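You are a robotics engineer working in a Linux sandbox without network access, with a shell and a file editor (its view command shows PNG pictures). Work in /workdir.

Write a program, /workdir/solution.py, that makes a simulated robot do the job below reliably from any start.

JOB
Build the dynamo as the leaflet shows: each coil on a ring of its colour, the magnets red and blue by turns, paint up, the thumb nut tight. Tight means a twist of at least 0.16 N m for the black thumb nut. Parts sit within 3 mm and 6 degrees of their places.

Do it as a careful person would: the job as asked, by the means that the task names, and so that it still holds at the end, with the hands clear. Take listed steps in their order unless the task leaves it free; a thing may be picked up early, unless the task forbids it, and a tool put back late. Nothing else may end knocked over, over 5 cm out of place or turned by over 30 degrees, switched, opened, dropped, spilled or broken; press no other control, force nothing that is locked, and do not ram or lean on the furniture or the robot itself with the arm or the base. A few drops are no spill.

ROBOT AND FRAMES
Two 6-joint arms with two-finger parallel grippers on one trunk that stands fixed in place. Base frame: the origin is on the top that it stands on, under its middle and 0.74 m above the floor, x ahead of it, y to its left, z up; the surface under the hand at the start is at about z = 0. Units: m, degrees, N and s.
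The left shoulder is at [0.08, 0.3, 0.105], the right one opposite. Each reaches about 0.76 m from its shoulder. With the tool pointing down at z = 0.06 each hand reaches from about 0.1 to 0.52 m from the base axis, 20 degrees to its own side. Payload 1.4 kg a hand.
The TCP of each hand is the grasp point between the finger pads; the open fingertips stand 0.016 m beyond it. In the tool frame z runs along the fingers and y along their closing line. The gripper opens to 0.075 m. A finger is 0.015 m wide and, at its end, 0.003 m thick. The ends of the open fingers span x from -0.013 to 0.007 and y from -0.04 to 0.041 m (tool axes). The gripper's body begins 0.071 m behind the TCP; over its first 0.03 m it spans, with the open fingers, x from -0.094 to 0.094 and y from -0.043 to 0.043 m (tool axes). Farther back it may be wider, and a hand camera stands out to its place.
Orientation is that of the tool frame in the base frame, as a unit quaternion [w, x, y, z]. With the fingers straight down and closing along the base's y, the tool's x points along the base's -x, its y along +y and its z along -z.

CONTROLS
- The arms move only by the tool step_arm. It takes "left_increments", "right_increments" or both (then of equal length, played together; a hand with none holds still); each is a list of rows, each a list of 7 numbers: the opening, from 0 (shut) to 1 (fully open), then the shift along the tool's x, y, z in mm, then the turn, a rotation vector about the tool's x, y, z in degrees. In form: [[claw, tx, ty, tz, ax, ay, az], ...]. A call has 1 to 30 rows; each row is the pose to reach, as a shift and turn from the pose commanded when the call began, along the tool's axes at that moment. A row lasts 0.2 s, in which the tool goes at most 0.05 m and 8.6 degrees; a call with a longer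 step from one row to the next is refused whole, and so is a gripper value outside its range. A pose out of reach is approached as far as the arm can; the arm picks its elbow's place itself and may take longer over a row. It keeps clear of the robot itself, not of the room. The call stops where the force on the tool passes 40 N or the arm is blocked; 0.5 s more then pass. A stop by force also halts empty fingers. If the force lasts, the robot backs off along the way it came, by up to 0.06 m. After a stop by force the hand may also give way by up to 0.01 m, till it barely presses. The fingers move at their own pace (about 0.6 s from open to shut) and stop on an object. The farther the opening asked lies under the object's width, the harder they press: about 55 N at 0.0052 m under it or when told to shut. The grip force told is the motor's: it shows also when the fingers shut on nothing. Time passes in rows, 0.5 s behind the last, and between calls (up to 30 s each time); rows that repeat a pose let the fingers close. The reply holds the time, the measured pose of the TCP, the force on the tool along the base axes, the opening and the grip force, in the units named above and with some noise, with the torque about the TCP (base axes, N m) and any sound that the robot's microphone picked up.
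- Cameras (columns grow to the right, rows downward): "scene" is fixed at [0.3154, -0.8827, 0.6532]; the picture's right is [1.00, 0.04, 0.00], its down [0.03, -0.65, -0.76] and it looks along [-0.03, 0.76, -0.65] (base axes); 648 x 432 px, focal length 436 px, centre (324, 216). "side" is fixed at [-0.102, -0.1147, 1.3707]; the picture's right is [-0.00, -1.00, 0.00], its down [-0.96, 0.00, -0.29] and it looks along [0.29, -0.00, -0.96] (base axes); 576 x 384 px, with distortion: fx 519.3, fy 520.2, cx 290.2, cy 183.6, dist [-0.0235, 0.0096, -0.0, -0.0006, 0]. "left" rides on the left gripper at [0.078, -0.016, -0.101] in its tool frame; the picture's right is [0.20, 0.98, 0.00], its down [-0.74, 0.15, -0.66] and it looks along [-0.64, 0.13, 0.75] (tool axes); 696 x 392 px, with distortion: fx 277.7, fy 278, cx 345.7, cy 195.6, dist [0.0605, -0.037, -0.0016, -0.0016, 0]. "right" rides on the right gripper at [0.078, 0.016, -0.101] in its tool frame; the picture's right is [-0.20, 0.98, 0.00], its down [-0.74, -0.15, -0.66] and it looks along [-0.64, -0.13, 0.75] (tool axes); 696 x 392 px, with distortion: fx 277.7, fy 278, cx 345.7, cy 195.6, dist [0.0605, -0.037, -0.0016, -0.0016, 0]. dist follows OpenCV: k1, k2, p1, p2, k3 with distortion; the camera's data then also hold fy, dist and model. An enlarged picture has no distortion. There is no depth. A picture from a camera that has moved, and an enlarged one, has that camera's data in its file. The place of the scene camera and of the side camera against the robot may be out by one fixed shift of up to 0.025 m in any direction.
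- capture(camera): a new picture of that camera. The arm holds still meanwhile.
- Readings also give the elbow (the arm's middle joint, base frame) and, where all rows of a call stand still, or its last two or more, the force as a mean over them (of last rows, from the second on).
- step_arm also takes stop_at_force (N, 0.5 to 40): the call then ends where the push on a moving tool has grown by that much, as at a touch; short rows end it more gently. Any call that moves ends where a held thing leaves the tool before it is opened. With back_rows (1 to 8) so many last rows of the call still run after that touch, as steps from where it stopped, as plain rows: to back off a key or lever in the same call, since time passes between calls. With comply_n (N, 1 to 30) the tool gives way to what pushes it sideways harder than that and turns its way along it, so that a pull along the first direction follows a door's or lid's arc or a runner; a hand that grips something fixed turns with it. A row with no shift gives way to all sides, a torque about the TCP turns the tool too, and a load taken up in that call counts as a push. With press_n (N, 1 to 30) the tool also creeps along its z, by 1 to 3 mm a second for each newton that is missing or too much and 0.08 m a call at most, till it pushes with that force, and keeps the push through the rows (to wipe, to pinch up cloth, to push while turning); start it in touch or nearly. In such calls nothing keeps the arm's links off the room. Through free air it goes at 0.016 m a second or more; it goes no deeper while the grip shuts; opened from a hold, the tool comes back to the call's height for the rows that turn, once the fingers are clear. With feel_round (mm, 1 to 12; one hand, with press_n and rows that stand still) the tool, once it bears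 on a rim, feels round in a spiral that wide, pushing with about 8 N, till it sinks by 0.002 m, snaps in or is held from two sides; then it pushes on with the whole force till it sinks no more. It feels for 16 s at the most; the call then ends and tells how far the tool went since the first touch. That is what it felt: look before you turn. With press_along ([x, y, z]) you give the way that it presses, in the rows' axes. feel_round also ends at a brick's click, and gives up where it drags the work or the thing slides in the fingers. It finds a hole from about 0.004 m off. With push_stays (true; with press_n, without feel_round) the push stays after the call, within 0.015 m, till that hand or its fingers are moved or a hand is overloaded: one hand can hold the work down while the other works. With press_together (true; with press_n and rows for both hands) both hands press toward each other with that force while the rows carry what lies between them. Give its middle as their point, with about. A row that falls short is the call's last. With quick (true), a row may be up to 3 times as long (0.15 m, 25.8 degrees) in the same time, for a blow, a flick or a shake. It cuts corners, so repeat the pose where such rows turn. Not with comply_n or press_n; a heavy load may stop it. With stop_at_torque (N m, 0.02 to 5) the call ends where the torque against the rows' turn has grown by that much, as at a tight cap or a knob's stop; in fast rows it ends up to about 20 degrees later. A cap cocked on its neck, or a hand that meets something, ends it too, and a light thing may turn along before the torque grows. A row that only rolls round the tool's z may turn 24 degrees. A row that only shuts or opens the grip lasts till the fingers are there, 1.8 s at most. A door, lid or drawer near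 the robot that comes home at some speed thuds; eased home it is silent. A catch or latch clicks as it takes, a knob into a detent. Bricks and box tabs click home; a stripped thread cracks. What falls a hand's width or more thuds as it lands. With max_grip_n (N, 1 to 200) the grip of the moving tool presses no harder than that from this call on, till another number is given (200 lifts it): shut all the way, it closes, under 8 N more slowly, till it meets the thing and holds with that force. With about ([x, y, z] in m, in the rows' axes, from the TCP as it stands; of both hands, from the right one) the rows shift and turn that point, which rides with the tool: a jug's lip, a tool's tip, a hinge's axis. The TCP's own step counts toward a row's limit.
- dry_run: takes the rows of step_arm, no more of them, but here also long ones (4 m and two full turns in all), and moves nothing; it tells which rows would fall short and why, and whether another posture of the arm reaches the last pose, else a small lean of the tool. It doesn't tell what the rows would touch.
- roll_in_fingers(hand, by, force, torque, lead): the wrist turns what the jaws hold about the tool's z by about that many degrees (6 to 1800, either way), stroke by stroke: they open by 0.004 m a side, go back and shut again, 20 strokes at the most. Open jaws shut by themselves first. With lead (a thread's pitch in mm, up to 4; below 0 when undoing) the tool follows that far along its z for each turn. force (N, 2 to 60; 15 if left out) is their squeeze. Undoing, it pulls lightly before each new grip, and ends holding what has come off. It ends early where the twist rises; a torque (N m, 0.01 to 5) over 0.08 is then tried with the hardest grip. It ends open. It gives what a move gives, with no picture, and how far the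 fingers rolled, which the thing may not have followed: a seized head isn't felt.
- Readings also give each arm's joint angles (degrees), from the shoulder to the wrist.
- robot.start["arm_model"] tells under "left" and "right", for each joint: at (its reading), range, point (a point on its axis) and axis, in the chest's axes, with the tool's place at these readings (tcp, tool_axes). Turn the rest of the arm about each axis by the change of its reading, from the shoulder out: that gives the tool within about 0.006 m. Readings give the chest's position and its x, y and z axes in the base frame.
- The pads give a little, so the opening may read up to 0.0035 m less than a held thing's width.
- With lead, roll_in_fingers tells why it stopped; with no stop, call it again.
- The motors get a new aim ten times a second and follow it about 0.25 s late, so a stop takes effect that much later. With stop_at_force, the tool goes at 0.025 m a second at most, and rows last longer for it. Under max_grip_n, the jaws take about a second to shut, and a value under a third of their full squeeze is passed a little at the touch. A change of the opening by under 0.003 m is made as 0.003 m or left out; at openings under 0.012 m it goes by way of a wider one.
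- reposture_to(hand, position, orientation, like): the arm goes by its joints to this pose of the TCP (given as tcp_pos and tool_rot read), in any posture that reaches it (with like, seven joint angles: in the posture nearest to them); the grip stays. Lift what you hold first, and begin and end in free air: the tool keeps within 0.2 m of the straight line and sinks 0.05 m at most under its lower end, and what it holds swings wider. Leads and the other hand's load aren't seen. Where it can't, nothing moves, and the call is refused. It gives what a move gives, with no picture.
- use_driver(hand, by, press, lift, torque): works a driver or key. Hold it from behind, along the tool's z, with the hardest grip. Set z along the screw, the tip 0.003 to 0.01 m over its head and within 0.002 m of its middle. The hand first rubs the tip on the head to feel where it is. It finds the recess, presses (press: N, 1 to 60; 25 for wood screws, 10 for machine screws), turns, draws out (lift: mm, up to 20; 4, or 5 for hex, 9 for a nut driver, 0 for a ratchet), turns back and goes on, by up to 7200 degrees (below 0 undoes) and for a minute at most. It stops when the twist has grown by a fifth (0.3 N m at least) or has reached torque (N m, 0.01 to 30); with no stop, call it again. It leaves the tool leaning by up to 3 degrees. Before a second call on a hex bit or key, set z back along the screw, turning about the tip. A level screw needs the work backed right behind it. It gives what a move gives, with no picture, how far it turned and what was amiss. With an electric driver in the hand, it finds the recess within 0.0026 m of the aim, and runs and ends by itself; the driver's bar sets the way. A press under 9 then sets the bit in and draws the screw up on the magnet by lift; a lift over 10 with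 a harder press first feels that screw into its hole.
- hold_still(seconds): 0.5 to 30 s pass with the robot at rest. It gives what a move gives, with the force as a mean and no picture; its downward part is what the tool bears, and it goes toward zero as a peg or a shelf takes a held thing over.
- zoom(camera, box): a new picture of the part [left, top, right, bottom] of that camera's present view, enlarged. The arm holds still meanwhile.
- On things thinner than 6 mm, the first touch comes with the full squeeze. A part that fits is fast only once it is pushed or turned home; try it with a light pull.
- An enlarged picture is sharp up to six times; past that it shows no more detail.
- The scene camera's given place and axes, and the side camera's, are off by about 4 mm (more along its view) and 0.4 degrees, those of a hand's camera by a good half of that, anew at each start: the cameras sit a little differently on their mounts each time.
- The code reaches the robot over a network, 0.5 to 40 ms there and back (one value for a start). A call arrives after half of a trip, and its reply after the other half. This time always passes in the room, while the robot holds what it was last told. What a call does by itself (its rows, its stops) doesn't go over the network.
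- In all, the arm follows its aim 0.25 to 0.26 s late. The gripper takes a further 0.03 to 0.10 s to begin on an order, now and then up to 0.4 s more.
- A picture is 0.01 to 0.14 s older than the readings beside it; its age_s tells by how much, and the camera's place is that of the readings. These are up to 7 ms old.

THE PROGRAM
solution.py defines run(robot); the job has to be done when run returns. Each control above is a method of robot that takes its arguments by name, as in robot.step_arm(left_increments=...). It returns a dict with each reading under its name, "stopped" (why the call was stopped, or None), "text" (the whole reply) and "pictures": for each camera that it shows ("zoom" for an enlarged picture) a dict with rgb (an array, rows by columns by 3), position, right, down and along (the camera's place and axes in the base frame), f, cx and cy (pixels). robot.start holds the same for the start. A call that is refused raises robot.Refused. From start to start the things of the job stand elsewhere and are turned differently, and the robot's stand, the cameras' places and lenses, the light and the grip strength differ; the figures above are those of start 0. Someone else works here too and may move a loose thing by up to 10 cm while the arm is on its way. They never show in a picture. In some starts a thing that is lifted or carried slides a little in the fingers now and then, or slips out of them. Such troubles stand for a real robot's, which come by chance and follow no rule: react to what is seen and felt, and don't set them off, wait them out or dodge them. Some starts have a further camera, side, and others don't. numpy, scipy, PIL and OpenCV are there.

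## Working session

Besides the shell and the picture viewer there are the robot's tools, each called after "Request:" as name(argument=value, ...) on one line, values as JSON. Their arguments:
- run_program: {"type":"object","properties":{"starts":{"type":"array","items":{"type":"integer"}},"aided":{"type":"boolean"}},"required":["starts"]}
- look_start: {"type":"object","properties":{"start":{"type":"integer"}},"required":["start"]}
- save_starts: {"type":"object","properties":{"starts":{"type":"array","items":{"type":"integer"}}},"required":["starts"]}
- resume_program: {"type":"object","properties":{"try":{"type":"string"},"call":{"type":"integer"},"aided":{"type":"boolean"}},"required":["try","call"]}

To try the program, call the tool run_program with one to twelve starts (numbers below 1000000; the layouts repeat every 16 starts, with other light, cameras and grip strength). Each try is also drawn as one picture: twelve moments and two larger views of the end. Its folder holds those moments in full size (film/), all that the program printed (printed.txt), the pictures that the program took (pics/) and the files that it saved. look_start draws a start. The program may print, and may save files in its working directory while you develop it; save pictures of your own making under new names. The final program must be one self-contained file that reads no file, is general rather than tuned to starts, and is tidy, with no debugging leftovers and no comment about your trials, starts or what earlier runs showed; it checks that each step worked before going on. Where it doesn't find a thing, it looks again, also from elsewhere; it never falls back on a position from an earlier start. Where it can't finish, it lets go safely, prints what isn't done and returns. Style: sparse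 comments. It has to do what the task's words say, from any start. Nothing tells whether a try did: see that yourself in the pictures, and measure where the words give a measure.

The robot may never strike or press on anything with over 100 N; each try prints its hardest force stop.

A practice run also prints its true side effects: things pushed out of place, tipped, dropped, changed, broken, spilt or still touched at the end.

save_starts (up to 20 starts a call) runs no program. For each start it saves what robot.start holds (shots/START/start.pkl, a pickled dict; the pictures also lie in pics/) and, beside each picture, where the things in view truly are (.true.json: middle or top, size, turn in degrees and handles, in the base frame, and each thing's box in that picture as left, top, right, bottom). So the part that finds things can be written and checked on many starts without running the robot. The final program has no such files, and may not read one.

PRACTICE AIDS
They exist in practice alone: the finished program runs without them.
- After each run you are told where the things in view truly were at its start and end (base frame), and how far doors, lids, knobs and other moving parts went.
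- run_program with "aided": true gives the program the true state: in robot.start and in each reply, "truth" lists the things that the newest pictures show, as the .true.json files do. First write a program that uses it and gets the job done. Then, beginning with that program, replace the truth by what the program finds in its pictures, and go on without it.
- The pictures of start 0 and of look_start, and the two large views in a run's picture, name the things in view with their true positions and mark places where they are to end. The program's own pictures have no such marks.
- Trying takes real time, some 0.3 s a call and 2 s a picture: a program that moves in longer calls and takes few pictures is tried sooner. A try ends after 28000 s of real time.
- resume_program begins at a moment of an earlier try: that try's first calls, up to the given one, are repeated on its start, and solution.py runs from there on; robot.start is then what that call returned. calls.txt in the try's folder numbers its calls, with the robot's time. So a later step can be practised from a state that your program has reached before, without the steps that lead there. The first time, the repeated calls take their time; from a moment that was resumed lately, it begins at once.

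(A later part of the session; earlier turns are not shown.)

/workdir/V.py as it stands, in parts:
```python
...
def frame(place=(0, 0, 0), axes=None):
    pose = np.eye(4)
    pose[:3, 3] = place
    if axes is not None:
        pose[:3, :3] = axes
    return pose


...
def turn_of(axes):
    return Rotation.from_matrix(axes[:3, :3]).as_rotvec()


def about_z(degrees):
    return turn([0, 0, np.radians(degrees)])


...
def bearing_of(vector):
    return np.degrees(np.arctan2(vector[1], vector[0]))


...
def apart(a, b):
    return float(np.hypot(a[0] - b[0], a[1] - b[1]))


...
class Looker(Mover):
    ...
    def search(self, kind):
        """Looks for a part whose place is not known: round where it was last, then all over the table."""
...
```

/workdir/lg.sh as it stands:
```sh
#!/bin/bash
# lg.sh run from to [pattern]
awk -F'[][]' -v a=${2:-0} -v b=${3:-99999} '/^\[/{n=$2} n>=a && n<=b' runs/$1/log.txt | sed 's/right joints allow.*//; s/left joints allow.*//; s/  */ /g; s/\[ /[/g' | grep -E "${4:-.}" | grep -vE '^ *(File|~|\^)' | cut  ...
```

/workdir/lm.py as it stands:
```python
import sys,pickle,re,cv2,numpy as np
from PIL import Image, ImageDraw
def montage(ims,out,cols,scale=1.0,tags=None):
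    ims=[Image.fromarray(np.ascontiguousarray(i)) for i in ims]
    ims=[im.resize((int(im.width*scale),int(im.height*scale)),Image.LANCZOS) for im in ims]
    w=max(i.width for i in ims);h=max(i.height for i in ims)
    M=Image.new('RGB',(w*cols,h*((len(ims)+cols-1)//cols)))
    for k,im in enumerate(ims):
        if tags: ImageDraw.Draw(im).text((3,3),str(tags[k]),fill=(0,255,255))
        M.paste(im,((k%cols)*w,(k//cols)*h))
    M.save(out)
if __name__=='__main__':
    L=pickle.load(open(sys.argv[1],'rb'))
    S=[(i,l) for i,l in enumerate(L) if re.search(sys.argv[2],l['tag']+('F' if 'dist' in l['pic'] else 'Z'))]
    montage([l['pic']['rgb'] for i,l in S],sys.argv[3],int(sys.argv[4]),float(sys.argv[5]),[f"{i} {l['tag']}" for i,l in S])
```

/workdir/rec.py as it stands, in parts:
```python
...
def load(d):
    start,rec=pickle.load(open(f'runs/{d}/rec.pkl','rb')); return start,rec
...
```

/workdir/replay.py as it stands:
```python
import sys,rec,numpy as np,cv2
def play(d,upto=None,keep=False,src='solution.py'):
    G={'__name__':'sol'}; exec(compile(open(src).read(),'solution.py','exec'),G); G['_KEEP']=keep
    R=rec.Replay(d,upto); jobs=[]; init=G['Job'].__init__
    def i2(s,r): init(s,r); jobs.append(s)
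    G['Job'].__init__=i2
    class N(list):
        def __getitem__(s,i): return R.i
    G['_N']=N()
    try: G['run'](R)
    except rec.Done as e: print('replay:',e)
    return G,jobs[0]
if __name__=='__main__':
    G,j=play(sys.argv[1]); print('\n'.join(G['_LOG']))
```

```bash
cd /workdir; for s in 0 3 6 10 11 13; do echo == $s; W=170 ./lg.sh 010_start$s 0 9999 '!!' | head -14; done; cat fits.py rec.py
```

```text
== 0
[129] !! close_look Trouble the white is not where it was fit([325.48 160.14 -0.4 ] tilt [0.72 0.17] yaw -0.0 q 1.00 n 156)
[178] !! close_look Trouble the sleeve is not where it was fit([435.99 57.31 1.45] tilt [-0.32 0.58] yaw -0.0 q 0.41 n 155)
[246] !! sight the stator is not where it was fit([307.91 -115.47 0.18] tilt [-0.93 -0.32] yaw -1.0 q 0.56 n 66)
[251] !! sight the stator is not where it was fit([309.24 -115.83 -0.17] tilt [-0.08 -0.47] yaw -1.0 q 0.60 n 68)
[256] !! sight the stator is not where it was fit([309.08 -115.03 0.45] tilt [0.18 -0.06] yaw -1.0 q 0.70 n 69)
[261] !! sight the stator is not where it was fit([308.68 -114.41 -0.45] tilt [2.4 -1.06] yaw -1.2 q 0.42 n 215)
[266] !! sight the stator is not where it was fit([308.18 -114.47 0.01] tilt [-0.1 -0.39] yaw -1.7 q 0.47 n 217)
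[266] !! mount GiveUp the rotor could not be mounted
== 3
[75] !! close_look Trouble the yellow is not where it was fit([428.85 126.01 -1.83] tilt [0.53 -0.13] yaw -0.0 q 1.00 n 145)
[256] !! sight the stator is not where it was fit([306.31 -101.77 0.44] tilt [-0.01 -0.34] yaw 1.7 q 0.55 n 64)
[261] !! sight the stator is not where it was fit([305.79 -102.41 4.64] tilt [1.59 -1.4 ] yaw 1.7 q 0.55 n 65)
[266] !! sight the stator is not where it was fit([305.67 -102.45 4.84] tilt [0.69 -2.61] yaw 1.7 q 0.55 n 66)
[271] !! sight the stator is not where it was fit([306.66 -101.2 4.67] tilt [0.43 -3.82] yaw 1.6 q 0.54 n 67)
[276] !! sight the stator is not where it was fit([307.54 -101.96 -0.1 ] tilt [0.32 -0.08] yaw 1.7 q 0.61 n 66)
[276] !! mount GiveUp the rotor could not be mounted
== 6
[62] !! pick Trouble there is no way to take the white
[72] !! close_look Trouble the white is not where it was fit([203.16 166.9 2.55] tilt [0.53 0.27] yaw 0.2 q 1.00 n 149)
[97] !! sight the stator is not where it was fit([298.28 -8.79 0.28] tilt [0.13 -0.33] yaw 1.2 q 0.87 n 47)
[175] !! sight the stator is not where it was fit([300.24 -7.06 0.98] tilt [0.85 -0.88] yaw 1.1 q 0.97 n 30)
[186] !! sight the stator is not where it was fit([301.3 -4.86 0.38] tilt [0.93 1.24] yaw 1.1 q 0.83 n 84)
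[191] !! sight the stator is not where it was fit([299.81 -7.01 -0.64] tilt [1.3 -0.13] yaw 1.1 q 0.81 n 86)
[196] !! sight the stator is not where it was fit([301.07 -5.56 0.09] tilt [0.72 1.29] yaw 1.1 q 0.82 n 84)
[201] !! sight the stator is not where it was fit([299.58 -4.93 2.07] tilt [0.72 1.13] yaw 1.1 q 0.80 n 84)
[201] !! mount GiveUp the yellow could not be mounted
[246] !! look_in_hand Trouble the rotor has shifted in the fingers fit([417.33 -238.95 -1.25] tilt [-0.68 0.14] yaw 44.8 q 0.96 n 211)
[250] !! look_in_hand Trouble the rotor has shifted in the fingers fit([419.8 -240.11 17.52] tilt [-0.66 -0.07] yaw 45.0 q 0.96 n 211)
[254] !! look_in_hand Trouble the rotor has shifted in the fingers fit([419.17 -240.41 16.92] tilt [-0.65 -0.18] yaw 45.0 q 0.96 n 211)
[258] !! look_in_hand Trouble the rotor has shifted in the fingers fit([419.51 -241.11 17.82] tilt [-0.66 -0.06] yaw 45.0 q 0.96 n 211)
[262] !! look_in_hand Trouble the rotor has shifted in the fingers fit([418.26 -239.93 16.74] tilt [-0.67 0.05] yaw 45.2 q 0.97 n 211)
== 10
[59] !! close_look Trouble the white is not where it was fit([308.45 139.17 2.83] tilt [0.64 -0.25] yaw 0.0 q 1.00 n 147)
[66] !! close_look Trouble the white is not where it was fit([223.33 130.37 3.54] tilt [0.78 -0.22] yaw 0.0 q 1.00 n 147)
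[78] !! close_look Trouble the white is not where it was fit([309.48 138.43 2.18] tilt [0.43 -0.43] yaw 0.0 q 1.00 n 152)
[85] !! close_look Trouble the white is not where it was fit([223.47 130.2 2.9 ] tilt [0.61 -0.29] yaw 0.0 q 1.00 n 147)
[97] !! close_look Trouble the white is not where it was fit([308.77 138.61 1.79] tilt [0.47 -0.44] yaw 0.0 q 1.00 n 150)
[97] !! mount GiveUp the white could not be mounted
[228] !! sight the stator is not where it was fit([367.51 -85.71 83.82] tilt [-0.11 -0.07] yaw -20.3 q 0.90 n 600)
[249] !! sight the stator is not where it was fit([368.35 -85.3 83.37] tilt [0.13 0.11] yaw -20.5 q 0.90 n 609)
[269] !! sight the stator is not where it was fit([365.42 -84.45 82.73] tilt [-0.08 0.16] yaw -20.2 q 0.91 n 614)
[289] !! sight the stator is not where it was fit([292.88 -8.39 -1.96] tilt [0.21 -0.28] yaw -0.2 q 0.94 n 48)
[293] !! look_in_hand Trouble the rotor has shifted in the fingers fit([327.65 -226.35 15.22] tilt [-0.18 0.06] yaw -40.2 q 0.92 n 212)
[293] !! mount GiveUp the rotor could not be mounted
== 11
[50] !! close_look Trouble the white is not where it was fit([344.54 73.4 2.57] tilt [0.88 0.25] yaw 0.0 q 1.00 n 149)
[57] !! close_look Trouble the white is not where it was fit([249.14 144.77 4.26] tilt [1.1 0.6] yaw 0.0 q 1.00 n 153)
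[68] !! close_look Trouble the white is not where it was fit([343.88 74.17 2.25] tilt [1.01 0.19] yaw 0.0 q 1.00 n 148)
[75] !! close_look Trouble the white is not where it was fit([248.17 145.4 4.31] tilt [1.2 0.59] yaw 0.0 q 1.00 n 151)
[86] !! close_look Trouble the white is not where it was fit([343.66 74.55 1.88] tilt [0.88 0.22] yaw 0.0 q 1.00 n 147)
[86] !! mount GiveUp the white could not be mounted
[89] !! close_look Trouble the yellow is not where it was fit([480.82 97.17 4.37] tilt [-0.9 0.02] yaw 0.0 q 0.31 n 116)
[257] !! sight the stator is not where it was fit([319.28 -109.09 -7.1 ] tilt [-0.63 -0.67] yaw -0.2 q 0.33 n 67)
[262] !! sight the stator is not where it was fit([320.96 -108.22 5.2 ] tilt [0.65 -1.94] yaw -0.2 q 0.54 n 70)
[267] !! sight the stator is not where it was fit([321.8 -108.03 5.38] tilt [-0.06 -2.57] yaw -0.2 q 0.51 n 71)
[272] !! sight the stator is not where it was fit([321.6 -108.13 4.71] tilt [-0.01 -1.12] yaw -0.2 q 0.47 n 70)
[277] !! sight the stator is not where it was fit([320.84 -107.41 0.99] tilt [-1.53 2.03] yaw -0.2 q 0.54 n 69)
[277] !! mount GiveUp the rotor could not be mounted
== 13
[226] !! sight the stator is not where it was fit([300.97 -7.04 6.62] tilt [0.41 -0.01] yaw 0.6 q 1.00 n 5)
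[246] !! sight the stator is not where it was fit([306.2 -1.58 -6.39] tilt [0.01 0.02] yaw 0.6 q 1.00 n 6)
[266] !! sight the stator is not where it was fit([307.49 -1.48 -6.44] tilt [0.22 0.08] yaw 0.6 q 1.00 n 6)
[286] !! sight the stator is not where it was fit([306.1 -0.56 6.52] tilt [-0. -0.08] yaw 0.5 q 1.00 n 6)
[306] !! sight the stator is not where it was fit([301.45 -7.27 6.72] tilt [0.51 0.03] yaw 0.5 q 1.00 n 5)
[306] !! mount GiveUp the rotor could not be mounted
# fits.py run calls cols scale : draws the best fit made at these calls (replays the run's own solution.py)
import replay,vz,types,sys,numpy as np,pickle,os
from lm import montage
run=sys.argv[1]; want=[int(x) for x in sys.argv[2].split(',')]
G,j=replay.play(run,upto=max(want),keep=True,src=f'runs/{run}/solution.py'); M=types.SimpleNamespace(**G)
ims=[];tags=[]
for w in want:
    F=[f for f in G['_FITS'] if f[0]==w]
    if not F: continue
    n,view,shape,r,p0,solids,blind=F[-1] if len(sys.argv)>5 else max(F,key=lambda f:f[3].quality*(f[3].count>20))
    view.blind=blind
    ims.append(vz.drawfit(M,view,shape,r.pose,1,solids)); tags.append(f'{n} q{r.quality:.2f}')
montage(ims,'v/a.png',int(sys.argv[3]),float(sys.argv[4]),tags)
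import pickle,cv2,sys,numpy as np
from lm import montage
def load(d):
    start,rec=pickle.load(open(f'runs/{d}/rec.pkl','rb')); return start,rec
def pic(r):
    p=dict(list(r['pictures'].values())[0]); p['rgb']=cv2.imdecode(p['rgb'],1); return p
class Done(BaseException): pass
class Replay:
    replay=True
    class Refused(Exception): pass
    def __init__(s,d,upto=None): s.start,s.rec=load(d); s.i=0; s.upto=upto
    def __getattr__(s,name):
        def call(**kw):
            if s.i>=len(s.rec) or s.i==s.upto: raise Done('end')
            n,k,r=s.rec[s.i]
            if n!=name: raise Done(f'diverged at {s.i+1}: {name} vs {n}')
            s.i+=1
            if isinstance(r,str): raise s.Refused(r)
            r=dict(r); r['pictures']={c:{**p,'rgb':cv2.imdecode(p['rgb'],1)} for c,p in r.get('pictures',{}).items()}
            return r
        return call
if __name__=='__main__':
    # rec.py out cols scale run:1,2,3 run:capture ...
    ims=[];tags=[]
    for a in sys.argv[4:]:
        d,sel=a.split(':'); st,rec=load(d)
        if sel in('capture','zoom'): idx=[i+1 for i,x in enumerate(rec) if x[0]==sel]
        else:
            idx=[]
            for t in sel.split(','):
                if '-' in t: lo,hi=map(int,t.split('-')); idx+=[i for i in range(lo,min(hi,len(rec))+1) if rec[i-1][0] in('capture','zoom')]
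                else: idx.append(int(t))
        for i in idx: ims.append((255*(pic(rec[i-1][2])['rgb']/255)**.8).astype(np.uint8)); tags.append(f'{d} {i}')
    montage(ims,sys.argv[1],int(sys.argv[2]),float(sys.argv[3]),tags)
```

```bash
cd /workdir && python3 rec.py v/a.png 3 0.75 010_start0:129,178,246,266 010_start6:97,175,186,246 010_start10:59,228 010_start13:226 010_start11:89; ls runs/010_start0
```

```text
calls.txt
film
film.png
log.txt
pics
printed.txt
rec.pkl
solution.py
```

View /workdir/v/a.png

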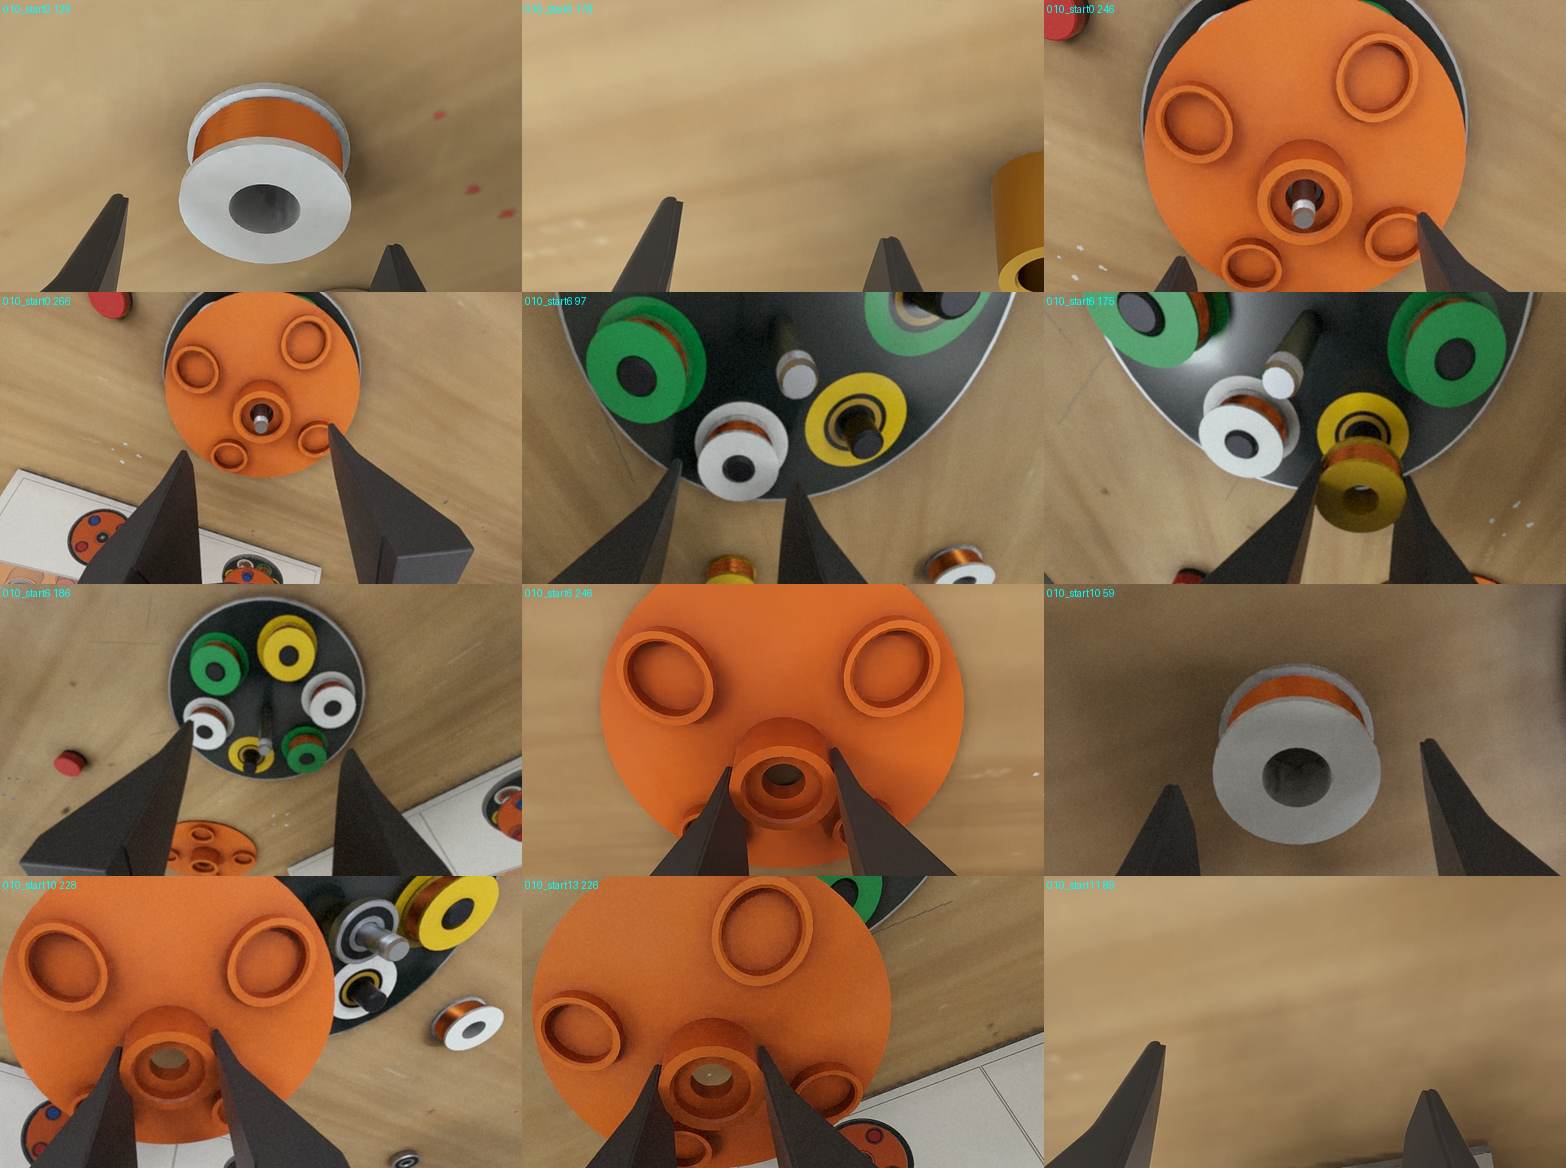

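```bash
cd /workdir && W=175 ./lg.sh 010_start0 28 128 '<<|>>|!!|stop_at' | grep -v 'plan\|yaw.*pick' | head -90
```

```text
[28] << search = True
[28] >> mount green seat(stator,[54. 0. 12.])
[29] >> pick right green@[143.7 29.4 0. ] 0 0.00
[33] << close_look right green@[140.6 41.6 2.8] fit([140.04 39.72 4.9 ] tilt [0.85 0.34] yaw 0.0 q 1.00 n 145)
[36] << close_look right green@[138.8 41.6 1.4] fit([138.74 41.19 2.42] tilt [0.43 0.27] yaw -0.1 q 1.00 n 147)
[37] step r 4 [0.65 0.38 1.07 24.7 -0.05 0.25 -0.1 ] {'stop_at_force': 22} -> [134.7 40.8 27.1] F [-0.9 0.1 1.5] w 49.1 t 61.0 
[40] << look_in_hand right fit([138.41 41.83 1.75] tilt [0.37 0.44] yaw -0.1 q 0.95 n 164) local [0.05 0.07 19.83] [0.42 -0.52]
[42] << look_in_hand right fit([361.04 -113.26 40.44] tilt [-0.21 -0.06] yaw -44.7 q 0.93 n 163) local [0.18 0.09 19.73] [0.23 -0.52]
[43] << sight stator [307.11 -110.75 -1.08] tilt [-0.1 -0.18] yaw -0.8 q 0.97 n 290 moved 2.58 held [54.96 -3.8 42.96] tilt [0.06 0.05] 
[45] << sight stator [306.77 -111.04 -0.84] tilt [-0.11 -0.09] yaw -0.9 q 0.97 n 287 moved 1.27 held [54.64 -0.44 38.67] tilt [0.19 -0.15] 
[45] >> push_in right seat(stator,[54. 0. 12.]) [360.75 -111.84 11.24] tilt [-0.11 -0.09] yaw -0.9 False
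[46] step r 8 [0. 0.61 0.61 29.56 -0. 0. 0. ] {'stop_at_force': 14.0} -> [356.4 -107.7 31.5] F [2.1 1.2 7.9] w 34.3 t 70.1 
[46] << push_in = True
[49] << sight stator [306.93 -111.38 -0.13] tilt [-0.03 -0.04] yaw -0.9 q 0.90 n 330 moved 0.41
[50] << see_in_seat right green seat(stator,[54. 0. 12.]) = [0.59 0.01 0.39] tilt [0.04 0.15] yaw -0.0 fit([361.51 -112.21 12.3 ] tilt [0.01 0.11] yaw -0.9 q 0.98 n 139)
[50] << mount = green@[361.2 -112.2 12. ]
[50] >> mount white seat(stator,[27. 47. 12.])
[50] >> pick right white@[327.7 25.9 0. ] 0 40.00
[52] << close_look right white@[330.8 24.5 0.7] fit([330.79 24.35 1.2 ] tilt [0.38 0.21] yaw 0.0 q 1.00 n 147)
[53] step r 4 [0.65 1.01 -2.41 24.79 0.06 0.37 -0.35] {'stop_at_force': 22} -> [322.8 27.1 25.3] F [0.6 1.3 0.9] w 49.5 t 77.0 
[57] << look_in_hand right fit([331.23 24.87 0.75] tilt [0.38 0.13] yaw -0.0 q 1.00 n 162) local [0.96 0.08 19.92] [0.36 -0.28]
[59] << look_in_hand right fit([334.37 -64.78 39.28] tilt [-0.1 0.26] yaw 30.1 q 0.99 n 164) local [1.05 0.08 19.86] [0.25 -0.23]
[60] << sight stator [307.76 -111.4 -0.03] tilt [0.3 0.19] yaw -1.0 q 1.00 n 250 moved 0.54 held [25.46 47.94 39.24] tilt [-0.51 -0.04]
[62] << sight stator [307.32 -110.7 -0.23] tilt [0.23 0.06] yaw -0.8 q 0.98 n 247 moved 1.11 held [29.12 45.28 39.05] tilt [-0.46 -0.09]
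[64] << sight stator [307.52 -111.06 0.07] tilt [0.11 0.11] yaw -0.8 q 1.00 n 248 moved 0.24 held [26.94 46.08 37.08] tilt [-0.55 -0. ]
[64] >> push_in right seat(stator,[27. 47. 12.]) [335.23 -64.72 12.1 ] tilt [0.11 0.11] yaw -0.8 False
[65] step r 8 [0. -0.5 -0.02 27.95 -0. 0. 0. ] {'stop_at_force': 14.0} -> [330.7 -60.3 32.5] F [1.8 1.8 7.5] w 34.7 t 88.4 
[65] << push_in = True
[68] << sight stator [307.46 -111.52 0.16] tilt [0.15 0.01] yaw -0.8 q 0.94 n 285 moved 0.31
[69] << see_in_seat right white seat(stator,[27. 47. 12.]) = [0.07 0.27 0.67] tilt [-0.07 0.08] yaw -0.0 fit([335.23 -64.92 12.95] tilt [0.08 0.1 ] yaw -0.9 q 1.00 n 137)
[69] << mount = white@[335.2 -64.8 12. ]
[69] >> mount yellow seat(stator,[-27. 47. 12.])
[69] >> pick right yellow@[255.3 14.2 0. ] 0 90.00
[71] << close_look right yellow@[255.8 15.4 1.2] fit([255.83 15.48 1.86] tilt [0.28 -0.07] yaw -0.0 q 1.00 n 148)
[72] step r 4 [0.65 -2.3 0.16 21.95 -0.34 -0.35 -0.11] {'stop_at_force': 22} -> [249.6 16.8 29.1] F [0.3 -0.8 0.8] w 48.8 t 95.3 
[76] << look_in_hand right fit([255.37 16.26 0.77] tilt [0.17 -0.01] yaw 0.0 q 0.97 n 167) local [-0.49 0.11 18.97] [-0.04 -0.19]
[78] << look_in_hand right fit([279.7 -63.89 39.87] tilt [-0.28 0.24] yaw 78.5 q 0.95 n 167) local [-0.41 0.1 18.99] [-0.24 -0.11]
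[79] << sight stator [308.33 -111.04 0.31] tilt [0.05 0.38] yaw -1.0 q 0.99 n 247 moved 1.42 held [-30.83 46.14 38.69] tilt [-0.48 -0.11]
[81] << sight stator [307.25 -110.65 0.21] tilt [-0.09 0.37] yaw -0.9 q 0.99 n 259 moved 0.87 held [-25.25 44.91 38.56] tilt [-0.38 -0.2 ]
[83] << sight stator [307.31 -111.02 0.13] tilt [-0.12 0.23] yaw -1.0 q 1.00 n 257 moved 0.22 held [-25.6 46.06 37.76] tilt [-0.24 -0.27]
[85] << sight stator [307.33 -111.03 0.21] tilt [-0.07 0.25] yaw -1.0 q 1.00 n 253 moved 0.35 held [-26.87 47.21 37. ] tilt [-0.27 -0.23]
[85] >> push_in right seat(stator,[-27. 47. 12.]) [281.21 -63.78 12.26] tilt [-0.07 0.25] yaw -1.0 False
[86] step r 8 [0. 0.79 0.64 27.88 0. 0. -0. ] {'stop_at_force': 14.0} -> [277.4 -59.8 31.8] F [0.9 3.2 11.6] w 35.1 t 109.6 
[86] << push_in = True
[89] << sight stator [307.37 -111.47 0.3 ] tilt [-0.11 0.24] yaw -1.1 q 0.89 n 293 moved 0.37
[90] << see_in_seat right yellow seat(stator,[-27. 47. 12.]) fit([281.01 -63.96 12.92] tilt [-0.19 0.22] yaw -1.0 q 0.96 n 137)
[90] >> recover stator@[307.1 -111.4 0. ]
[95] << sight stator [306.7 -112.99 -0.52] tilt [-0.3 -0.03] yaw -1.2 q 0.92 n 277 moved 2.41
[95] << recover = right
[96] << sight stator [306.37 -112.44 -0.18] tilt [-0.07 -0.06] yaw -1.2 q 0.91 n 446 moved 0.68
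[97] << see_in_seat right yellow seat(stator,[-27. 47. 12.]) = [-0.75 0.09 1.04] tilt [0.13 -0.08] yaw 0.0 fit([279.55 -65.01 12.78] tilt [0.06 -0.14] yaw -1.1 q 1.00 n 122)
[97] << mount = yellow@[280.1 -64.8 12. ]
[97] >> mount green seat(stator,[-54. 0. 12.])
[97] >> pick left green@[338.8 281.7 -0. ] 0 -70.00
[100] << close_look left green@[333.9 283.2 -0.7] fit([330.09 282.77 -1.88] tilt [0.89 0.63] yaw -0.0 q 1.00 n 149)
[101] step l 5 [0.65 7.87 -5.36 28.67 0.05 0.31 -0.63] {'stop_at_force': 22} -> [327.8 284.4 20. ] F [-0.5 -0.9 -0.4] w 49.1 t 127.4 
[104] << look_in_hand left fit([334.77 282.86 -0.48] tilt [0.61 0.99] yaw -0.5 q 0.97 n 167) local [-1.1 0.1 18.28] [-0.85 -0.07]
[106] << look_in_hand left fit([251.94 -112.57 40.13] tilt [-0.01 -0.29] yaw -90.7 q 0.97 n 168) local [-1.08 0.1 18.27] [-0.91 -0.08]
[107] << sight stator [308.45 -116.44 0.46] tilt [0.08 0.14] yaw -1.3 q 0.97 n 251 moved 3.75 held [-59.56 1.55 37.44] tilt [0.24 -0.33] 
[109] << sight stator [308.31 -115.87 -0.01] tilt [0.12 0.12] yaw -1.3 q 1.00 n 242 moved 1.73 held [-54.48 -2.14 39.79] tilt [-0.24 -0.49] 
[111] << sight stator [308.03 -116.59 0.22] tilt [0.04 0.1 ] yaw -1.4 q 0.98 n 243 moved 0.49 held [-54.51 2.44 34.38] tilt [0.54 -0.2 ] 
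[113] << sight stator [307.92 -116.7 -0.13] tilt [0.11 0.07] yaw -1.4 q 1.00 n 242 moved 0.56 held [-53.1 -1.6 39.28] tilt [-0.23 -0.48] 
[115] << sight stator [307.91 -116.74 0.36] tilt [0.02 -0.01] yaw -1.4 q 0.98 n 244 moved 0.71 held [-54.47 2.06 34.27] tilt [0.61 -0.19] 
[117] << sight stator [308. -116.62 -0.11] tilt [0.05 0.06] yaw -1.4 q 1.00 n 241 moved 0.58 held [-53.62 -1.63 39.68] tilt [-0.18 -0.47] 
[119] << sight stator [308.1 -116.96 0.24] tilt [0.03 0.08] yaw -1.4 q 0.98 n 244 moved 0.46 held [-54.64 1.25 35.08] tilt [0.55 -0.21] 
[121] << sight stator [307.98 -116.88 -0.15] tilt [0.06 0.04] yaw -1.5 q 0.99 n 242 moved 0.52 held [-53.43 -1.37 38.19] tilt [-0.08 -0.44] 
[122] >> push_in left seat(stator,[-54. 0. 12.]) [254.01 -115.46 11.88] tilt [0.06 0.04] yaw -1.5 False
[123] step l 8 [0. -0.76 -0.66 27.73 -0. -0. -0. ] {'stop_at_force': 14.0} -> [254.4 -110.2 36.1] F [0.2 -5.6 5.5] w 34.3 t 150.6 
[123] << push_in = True
[126] << sight stator [307.79 -117.01 -0.15] tilt [0.07 0.04] yaw -1.5 q 0.87 n 297 moved 0.77
[127] << see_in_seat left green seat(stator,[-54. 0. 12.]) = [-0.7 0.88 0.44] tilt [0.05 0.01] yaw 0.0 fit([253.13 -114.73 12.33] tilt [0.12 0.05] yaw -1.5 q 1.00 n 112)
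[127] << mount = green@[254.1 -115.5 12. ]
[127] >> mount white seat(stator,[-27. -47. 12.])
[127] >> pick left white@[322. 161.6 0. ] 16 -20.12
```

```bash
cd /workdir && python3 - <<'EOF'
import rec
st,R=rec.load('010_start0')
for i in (128,245):
    print(R[i][0], list(R[i][2].keys()))
    print(R[i][2].get('truth'))
print(list(R[100][2].keys()), R[100][0])
EOF
cat mkset.py sets.py t2.py vz.py
```

```text
zoom ['stopped', 'text', '3.44 times; it has an f, cx and cy of its own', 'truth', 'pictures']
[{'name': 'yellow coil', 'centre': [0.455, 0.011, 0.009], 'size': [0.036, 0.036, 0.018], 'yaw': -109.0, 'tilt': 0, 'foot_top_z': [0.0, 0.018]}, {'name': 'green coil', 'centre': [0.358, -0.11, 0.021], 'size': [0.036, 0.036, 0.018], 'yaw': -129.0, 'tilt': 0, 'foot_top_z': [0.012, 0.03]}, {'name': 'white coil', 'centre': [0.33, -0.063, 0.021], 'size': [0.036, 0.036, 0.018], 'yaw': -107.0, 'tilt': 0, 'foot_top_z': [0.012, 0.03]}, {'name': 'yellow coil', 'centre': [0.276, -0.063, 0.021], 'size': [0.036, 0.036, 0.018], 'yaw': -38.0, 'tilt': 0, 'foot_top_z': [0.012, 0.03]}, {'name': 'green coil', 'centre': [0.248, -0.109, 0.021], 'size': [0.036, 0.036, 0.018], 'yaw': -59.0, 'tilt': 0, 'foot_top_z': [0.012, 0.03]}, {'name': 'white coil', 'centre': [0.318, 0.163, 0.009], 'size': [0.036, 0.036, 0.018], 'yaw': -109.0, 'tilt': 0, 'foot_top_z': [0.0, 0.018]}, {'name': 'brass shaft sleeve', 'centre': [0.438, 0.072, 0.012], 'size': [0.018, 0.018, 0.024], 'yaw': 59.0, 'tilt': 0, 'foot_top_z': [0.0, 0.024]}, {'name': 'rotor bearing', 'centre': [0.45, -0.062, 0.005], 'size': [0.03, 0.03, 0.009], 'yaw': 171.0, 'tilt': 0, 'foot_top_z': [0.0, 0.009]}, {'name': 'magnet rotor', 'centre': [0.407, -0.324, 0.013], 'size': [0.15, 0.15, 0.026], 'yaw': -93.0, 'tilt': 0, 'foot_top_z': [0.0, 0.026]}, {'name':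 'rotor bearing', 'centre': [0.384, 0.144, 0.005], 'size': [0.03, 0.03, 0.009], 'yaw': 4.0, 'tilt': 0, 'foot_top_z': [0.0, 0.009]}, {'name': 'red rotor magnet', 'centre': [0.289, -0.238, 0.008], 'size': [0.025, 0.025, 0.016], 'yaw': -66.0, 'tilt': 0, 'foot_top_z': [0.0, 0.016]}, {'name': 'blue rotor magnet', 'centre': [0.265, -0.305, 0.008], 'size': [0.025, 0.025, 0.016], 'yaw': -143.0, 'tilt': 0, 'foot_top_z': [0.0, 0.016]}, {'name': 'red rotor magnet', 'centre': [0.178, -0.18, 0.008], 'size': [0.025, 0.025, 0.016], 'yaw': 11.0, 'tilt': 0, 'foot_top_z': [0.0, 0.016]}, {'name': 'blue rotor magnet', 'centre': [0.278, -0.402, 0.008], 'size': [0.025, 0.025, 0.016], 'yaw': 86.0, 'tilt': 0, 'foot_top_z': [0.0, 0.016]}, {'name': 'black thumb nut', 'centre': [0.311, -0.54, 0.008], 'size': [0.032, 0.032, 0.015], 'yaw': -101.0, 'tilt': 0, 'foot_top_z': [0.0, 0.015]}, {'name': 'stator plate', 'centre': [0.303, -0.11, 0.037], 'size': [0.17, 0.17, 0.073], 'yaw': -90.0, 'tilt': 0, 'foot_top_z': [0.0, 0.073]}]
zoom ['stopped', 'text', '2.13 times; it has an f, cx and cy of its own', 'truth', 'pictures']
[{'name': 'yellow coil', 'centre': [0.331, -0.157, 0.021], 'size': [0.036, 0.036, 0.018], 'yaw': -31.0, 'tilt': 0, 'foot_top_z': [0.012, 0.03]}, {'name': 'green coil', 'centre': [0.358, -0.11, 0.021], 'size': [0.036, 0.036, 0.018], 'yaw': -129.0, 'tilt': 0, 'foot_top_z': [0.012, 0.03]}, {'name': 'white coil', 'centre': [0.33, -0.063, 0.021], 'size': [0.036, 0.036, 0.018], 'yaw': -107.0, 'tilt': 0, 'foot_top_z': [0.012, 0.03]}, {'name': 'yellow coil', 'centre': [0.276, -0.063, 0.021], 'size': [0.036, 0.036, 0.018], 'yaw': -38.0, 'tilt': 0, 'foot_top_z': [0.012, 0.03]}, {'name': 'green coil', 'centre': [0.248, -0.109, 0.021], 'size': [0.036, 0.036, 0.018], 'yaw': -59.0, 'tilt': 0, 'foot_top_z':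 [0.012, 0.03]}, {'name': 'white coil', 'centre': [0.276, -0.157, 0.021], 'size': [0.036, 0.036, 0.018], 'yaw': -146.0, 'tilt': 0, 'foot_top_z': [0.012, 0.03]}, {'name': 'brass shaft sleeve', 'centre': [0.303, -0.11, 0.024], 'size': [0.018, 0.018, 0.024], 'yaw': 25.0, 'tilt': 0, 'foot_top_z': [0.012, 0.036]}, {'name': 'rotor bearing', 'centre': [0.303, -0.11, 0.04], 'size': [0.03, 0.03, 0.009], 'yaw': -171.0, 'tilt': 0, 'foot_top_z': [0.036, 0.045]}, {'name': 'magnet rotor', 'centre': [0.302, -0.11, 0.049], 'size': [0.15, 0.15, 0.026], 'yaw': -50.0, 'tilt': 0, 'foot_top_z': [0.036, 0.062]}, {'name': 'rotor bearing', 'centre': [0.384, 0.144, 0.005], 'size': [0.03, 0.03, 0.009], 'yaw': 4.0, 'tilt': 0, 'foot_top_z': [0.0, 0.009]}, {'name': 'red rotor magnet', 'centre': [0.289, -0.238, 0.008], 'size': [0.025, 0.025, 0.016], 'yaw': -66.0, 'tilt': 0, 'foot_top_z': [0.0, 0.016]}, {'name': 'blue rotor magnet', 'centre': [0.265, -0.305, 0.008], 'size': [0.025, 0.025, 0.016], 'yaw': -143.0, 'tilt': 0, 'foot_top_z': [0.0, 0.016]}, {'name': 'red rotor magnet', 'centre': [0.178, -0.18, 0.008], 'size': [0.025, 0.025, 0.016], 'yaw': 11.0, 'tilt': 0, 'foot_top_z': [0.0, 0.016]}, {'name': 'blue rotor magnet', 'centre': [0.278, -0.402, 0.008], 'size': [0.025, 0.025, 0.016], 'yaw': 86.0, 'tilt': 0, 'foot_top_z': [0.0, 0.016]}, {'name': 'black thumb nut', 'centre': [0.311, -0.54, 0.008], 'size': [0.032, 0.032, 0.015], 'yaw': -101.0, 'tilt': 0, 'foot_top_z': [0.0, 0.015]}, {'name': 'stator plate', 'centre': [0.303, -0.11, 0.037], 'size': [0.17, 0.17, 0.073], 'yaw': -90.0, 'tilt': 0, 'foot_top_z': [0.0, 0.073]}]
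['stopped', 'text', 'clock', 'left_tcp_pos', 'left_tool_rot', 'left_ft_force', 'left_wrist_torque', 'left_grip_width', 'left_grasp_force', 'left_joint angles', 'left_elbow', 'right_tcp_pos', 'right_tool_rot', 'right_ft_force', 'right_wrist_torque', 'right_grip_width', 'right_grasp_force', 'right_joint angles', 'right_elbow', "left joints allow a turn about the tool's z of", 'chest position', 'chest axes', 'truth', 'pictures'] step_arm
# collects (picture, prior, solids) cases of close looks from runs into sets/<run>.pkl
import replay,sys,pickle,numpy as np,os
os.makedirs('sets',exist_ok=True)
for run in sys.argv[1:]:
    G,j=replay.play(run,keep=True,src=f'runs/{run}/solution.py'); names={id(s):k for k,s in G['SHAPES'].items()}
    groups={}
    for f in G['_FITS']:
        if id(f[2]) in names and f[1].lens is None or (id(f[2]) in names and names[id(f[2])]=='rotor' and f[0]>30): groups.setdefault((f[0],id(f[1]),names[id(f[2])]),[]).append(f)
    out=[]
    for (n,_,kind),F in groups.items():
        _,view,shape,r,p0,solids,blind=max(F,key=lambda f:f[3].quality)
        out.append(dict(tag=f'{run}:{n}',kind=kind,rgb=view.rgb.astype(np.uint8),pose=view.pose,focal=view.focal,centre=view.centre,lens=view.lens,wood=view.wood,blind=blind,fit=r.pose,q=r.quality,solids=[tuple(s) for s in solids]))
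    pickle.dump(out,open(f'sets/{run}.pkl','wb')); print(run,len(out))
import pickle,glob,numpy as np,V,cv2
def cases(kinds=None,pat='*'):
    for f in sorted(glob.glob(f'sets/{pat}.pkl')):
        for c in pickle.load(open(f,'rb')):
            if kinds and c['kind'] not in kinds: continue
            v=V.View(dict(rgb=c['rgb'],right=[1,0,0],down=[0,1,0],along=[0,0,1],position=[0,0,0],f=1,cx=0,cy=0),c['wood'])
            v.pose,v.focal,v.centre,v.lens,v.blind=c['pose'],c['focal'],c['centre'],c['lens'],c['blind']
            c['view']=v; c['solids']=[V.Solid(*s) for s in c['solids']]; yield c
from V import *; import sets,sys,time,collections
rng=np.random.default_rng(0); np.set_printoptions(precision=2,suppress=True)
res=collections.defaultdict(list)
for c in sets.cases(sys.argv[1].split(',')):
    sh=SHAPES[c['kind']]; v=c['view']; ref=locate(v,sh,level(c['fit']),16,(4,1),c['solids']); out=[]; t=time.time()
    for k in range(3):
        p=frame(ref.pose[:3,3]+rng.uniform(-1,1,3)*(10,10,5),turn(rng.normal(0,.015,3))@ref.pose[:3,:3])
        r=locate(v,sh,p,16,(4,1),c['solids']); out.append((np.linalg.norm(r.pose[:3,3]-ref.pose[:3,3]),r.quality))
    out=np.array(out); res[c['kind']].append(ref.quality)
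    if ref.quality<.85 or out[:,0].max()>.6: print(c['tag'],c['kind'],f"old {c['q']:.2f} new {ref.quality:.2f}",ref.pose[:3,3],out.T.ravel(),f'{(time.time()-t)/3:.2f}s')
for k,v in res.items(): print(k,len(v),np.percentile(v,[0,25,50]))
import numpy as np, cv2, pickle
from lm import montage
def drawfit(M,view,shape,pose,S=1,solids=(),im=None,gamma=0.8):
    if im is None:
        im=(255*(view.rgb/255)**gamma).astype(np.uint8); im[view.blind>0]=im[view.blind>0]//2+(0,0,60)
        im=cv2.resize(im,None,fx=S,fy=S,interpolation=cv2.INTER_CUBIC)
    eye=M.apply(M.inverse(pose),view.eye)
    for rim in shape.rims:
        P=M.polar(rim.radius,M.arc_angles(rim,eye,int(rim.arc[1]/5)),rim.z)+(rim.x,rim.y,0)
        P=P[~M.hidden(P,eye,list(shape.solids)+list(solids))]
        for u in view.project(M.apply(pose,P)): cv2.circle(im,tuple(np.clip(np.round((u+.5)*S-.5),-99,9999).astype(int).tolist()),1,(255,0,255),-1)
    return im
```

```bash
cd /workdir && python3 - <<'EOF'
import rec,numpy as np
from V import *
np.set_printoptions(precision=2,suppress=True,linewidth=200)
def P(r,h):
    w,x,y,z=r[h+'_tool_rot']; return frame(np.array(r[h+'_tcp_pos'])*1000,Rotation.from_quat([x,y,z,w]).as_matrix())
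for run,lo,hi in (('010_start0',104,124),('010_start0',76,87)):
    st,R=rec.load(run); last=st
    for i,(n,k,r) in enumerate(R):
        if n=='step_arm':
            h='left' if 'left_increments' in k else 'right'
            if lo<=i+1<=hi:
                rows=np.array(k[h+'_increments']); A=P(last,h); B=P(r,h)
                base=np.array([60,300 if h=='left' else -300,0]); Q=about_z(-bearing_of(A[:3,3]-base))
                print(i+1,len(rows),'cmd',Q@A[:3,:3]@rows[-1,1:4],Q@A[:3,:3]@rows[-1,4:],'got',Q@(B-A)[:3,3],Q@np.degrees(turn_of(B[:3,:3]@A[:3,:3].T)),'r',round(apart(A[:3,3],base)),np.array(r[h+'_joint angles']),r['clock'],r[h+'_ft_force'])
            last=r
print(R[107][2]['text'])
EOF
```

```text
105 16 cmd [ -55.52 -396.26   44.15] [ -1.17  -0.07 -90.78] got [ -55.81 -397.81   43.3 ] [ -1.01  -0.29 -90.26] r 269 [ 70.3  47.5   0.   52.1  80.2  89.9 -66.3] 134.0 [0.9, -4.2, 0.2]
108 5 cmd [ 3.97  4.24 -0.35] [ 0.  0. -0.] got [4.73 4.54 1.7 ] [-0.02 -0.34  0.  ] r 451 [ 69.8  48.6   0.   49.6  81.2  89.9 -66.8] 136.0 [-2.1, 4.0, -1.1]
110 5 cmd [-1.26  0.97 -1.99] [ 0.  0. -0.] got [-3.53  1.67 -4.8 ] [ 0.04  0.69 -0.  ] r 456 [ 69.6  48.2   0.   51.5  80.4  89.9 -67. ] 137.8 [-0.1, -3.0, -0.4]
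112 5 cmd [ 1.76 -0.46  1.9 ] [-0. -0.  0.] got [ 3.86 -0.73  4.2 ] [-0.05 -0.69  0.  ] r 453 [ 69.6  48.6   0.   49.7  81.1  89.9 -67. ] 139.6 [-2.2, 4.3, -2.3]
114 5 cmd [-1.35 -0.05 -1.64] [-0. -0.  0.] got [-3.63  0.28 -4.  ] [ 0.16  0.68 -0.  ] r 456 [ 69.6  48.4   0.   51.1  80.6  89.9 -67. ] 141.3 [1.4, -4.4, 0.6]
116 5 cmd [ 1.5  -0.37  1.97] [-0. -0.  0.] got [ 3.19 -0.52  4.7 ] [-0.16 -0.68  0.  ] r 453 [ 69.7  48.6   0.   49.6  81.2  89.9 -67. ] 143.1 [-2.5, 4.0, -0.9]
118 5 cmd [-1.19  0.28 -1.92] [ 0.  0. -0.] got [-2.38  0.35 -3.8 ] [ 0.04  0.69 -0.  ] r 456 [ 69.7  48.6   0.   50.6  80.9  89.9 -67. ] 144.9 [1.0, -4.4, 0.7]
120 5 cmd [1.03 0.   1.38] [ 0.  0. -0.] got [ 2.29 -0.31  2.3 ] [-0.04 -0.57 -0.11] r 454 [ 69.7  48.6   0.   49.9  81.   89.9 -67. ] 146.7 [1.0, -5.1, 0.2]
122 5 cmd [-1.08  0.08 -0.87] [-0. -0.  0.] got [-1.14  1.09 -1.5 ] [0.02 0.34 0.11] r 456 [ 69.5  48.7   0.   50.2  80.9  89.9 -67.1] 148.4 [-1.4, 1.2, -1.1]
123 8 cmd [ -0.34  -0.99 -27.72] [-0. -0.  0.] got [ -0.87  -1.36 -24.4 ] [-0.12 -0.11 -0.11] r 455 [ 69.7  47.9   0.   57.1  74.7  89.8 -67. ] 150.6 [0.2, -5.6, 5.5]
124 1 cmd [0. 0. 0.] [0. 0. 0.] got [ 0.25  0.77 -1.4 ] [-0.11  0.12 -0.15] r 454 [ 69.6  48.1   0.   57.   74.7  89.7 -67.2] 151.5 [-1.6, 5.7, -1.2]
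77 14 cmd [-54.07 -63.22  38.  ] [-1.26 -1.39 78.8 ] got [-54.61 -61.89  36.9 ] [-0.75 -1.24 78.5 ] r 369 [ 55.2  12.5   0.  105.6  61.4  88.7 -83.5] 101.7 [2.1, 2.9, 0.5]
80 5 cmd [ 3.04 -2.43 -1.65] [-0.01 -0.01 -0.  ] got [ 2.81 -3.12 -0.3 ] [-0.   -0.    0.36] r 321 [ 54.6  12.9   0.  105.3  61.3  88.7 -84.4] 103.7 [0.0, -0.8, 0.6]
82 5 cmd [ 0.12  1.78 -1.08] [0.   0.01 0.  ] got [ 0.47  0.97 -1.  ] [-0.06 -0.15 -0.  ] r 324 [ 54.8  13.    0.  105.4  61.   88.7 -84.2] 105.4 [-1.5, -2.1, -1.1]
84 5 cmd [-0.3   1.06 -0.53] [0. 0. 0.] got [ 0.29  1.76 -0.5 ] [0.11 0.04 0.  ] r 324 [ 55.1  13.1   0.  105.4  60.9  88.7 -84. ] 107.2 [-0.4, -1.8, -0.5]
86 8 cmd [ -0.41  -0.12 -27.9 ] [-0. -0. -0.] got [ -0.33  -0.83 -25.2 ] [-0.17 -0.19 -0.15] r 324 [ 55.   14.7   0.  109.4  55.3  88.8 -83.9] 109.6 [0.9, 3.2, 11.6]
87 1 cmd [0. 0. 0.] [0. 0. 0.] got [ 0.9 -0.4  0.4] [-0.06 -0.15 -0.  ] r 324 [ 55.   14.6   0.  109.4  55.2  88.9 -83.9] 110.9 [0.0, 0.3, 0.7]
clock: 136.0
left_tcp_pos: [0.2549, -0.1124, 0.0634]
left_tool_rot: [0.005, 0.929, 0.37, -0.001]
left_ft_force: [-2.1, 4.0, -1.1]
left_wrist_torque: [-0.02, 0.04, 0.02]
left_grip_width: 0.0343
left_grasp_force: 26.7
left_joint angles: [69.8, 48.6, 0.0, 49.6, 81.2, 89.9, -66.8]
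left_elbow: [0.1349, 0.0951, 0.2801]
right_tcp_pos: [0.2864, -0.3483, 0.1497]
right_tool_rot: [0.004, 0.091, 0.996, 0.006]
right_ft_force: [1.4, -0.7, 0.0]
right_wrist_torque: [-0.05, 0.03, 0.01]
right_grip_width: 0.0749
right_grasp_force: 0.1
right_joint angles: [-12.2, 0.6, 0.0, 98.3, 80.7, 89.3, -1.7]
right_elbow: [0.0818, -0.3049, 0.369]
left joints allow a turn about the tool's z of: [50.0, -30.0]
chest position: [0.0001, -0.0001, 0.1049]
chest axes: [[1.0, 0.0, 0.0], [0.0, 1.0, 0.0], [0.0, 0.0, 1.0]]
```

```bash
cd /workdir && cat > ins.py <<'EOF'
# insertion statistics from logs
import sys,re,glob,numpy as np
for d in sorted(glob.glob(f'runs/{sys.argv[1]}*')):
    L=open(d+'/log.txt').read().split('\n'); out=[]; held=[]; kind=None; seat=None
    for i,l in enumerate(L):
        if '>> mount' in l: kind=l.split()[3]; seat=np.array(re.search(r',\[(.*?)\]',l).group(1).split(),float); held=[]
        m=re.search(r'held \[(.*?)\]',l)
        if m: held.append(np.array(m.group(1).split(),float))
        if '>> push_in' in l:
            e=np.hypot(*(held[-1]-seat)[:2]) if held else -1
            s=next(x for x in L[i:] if 'step' in x); ok=next((x for x in L[i:] if '<< push_in' in x or '!!' in x),'')
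            F=np.array(re.search(r'F \[(.*?)\]',s).group(1).split(),float)
            out.append(f"{kind[:3]}{l.split()[3][0]}:{len(held)}/{e:.1f}/F{np.hypot(*F[:2]):.0f},{F[2]:.0f}{'' if 'True' in ok else '!!'}{'S' if 'stopped' in s or 'touch' in s else ''}"); held=[]
    print(d[5:],' '.join(out))
EOF
python3 ins.py 010
```

```text
010_start0 grer:2/0.8/F2,8 whir:3/0.9/F3,8 yelr:4/0.2/F3,12 grel:8/1.5/F6,6 whil:3/1.1/F6,3 yelr:3/0.2/F2,6 slel:3/0.9/F2,7 bear:3/0.5/F2,7 rotr:1/105.2/F4,9
010_start10 grel:6/0.8/F5,6 yell:3/0.7/F3,6 grel:3/0.2/F4,9 whil:3/0.3/F6,5 yell:4/0.7/F6,6 slel:2/0.9/F5,10 beal:3/0.8/F5,8
010_start11 grer:3/0.9/F5,9 yelr:5/0.3/F1,6 grel:3/0.7/F4,6 whir:4/0.4/F1,6 yelr:4/0.8/F4,9 slel:4/0.6/F5,6 bear:2/0.7/F4,7 rotr:1/104.1/F5,9
010_start13 grel:4/0.9/F7,5 whil:3/1.1/F1,9 yell:4/0.7/F1,5 grel:3/1.0/F3,6 whil:4/0.2/F3,3 yell:4/1.0/F5,-2!!S yell:4/0.6/F6,8 slel:3/0.6/F2,8 beal:3/0.5/F1,4
010_start3 grer:2/0.9/F2,3 whir:5/0.7/F1,3 yell:4/0.8/F7,9 grel:4/0.8/F5,7 whil:4/0.8/F6,5 yelr:3/0.1/F3,7 slel:6/0.5/F3,7 bear:3/0.5/F1,2 rotr:1/103.1/F4,8
010_start6 grel:5/0.8/F6,5 whil:3/1.0/F3,8 yell:3/0.6/F1,10 grel:3/0.5/F2,6 whil:3/0.5/F6,8 slel:4/0.9/F2,4 beal:3/0.8/F1,3
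```

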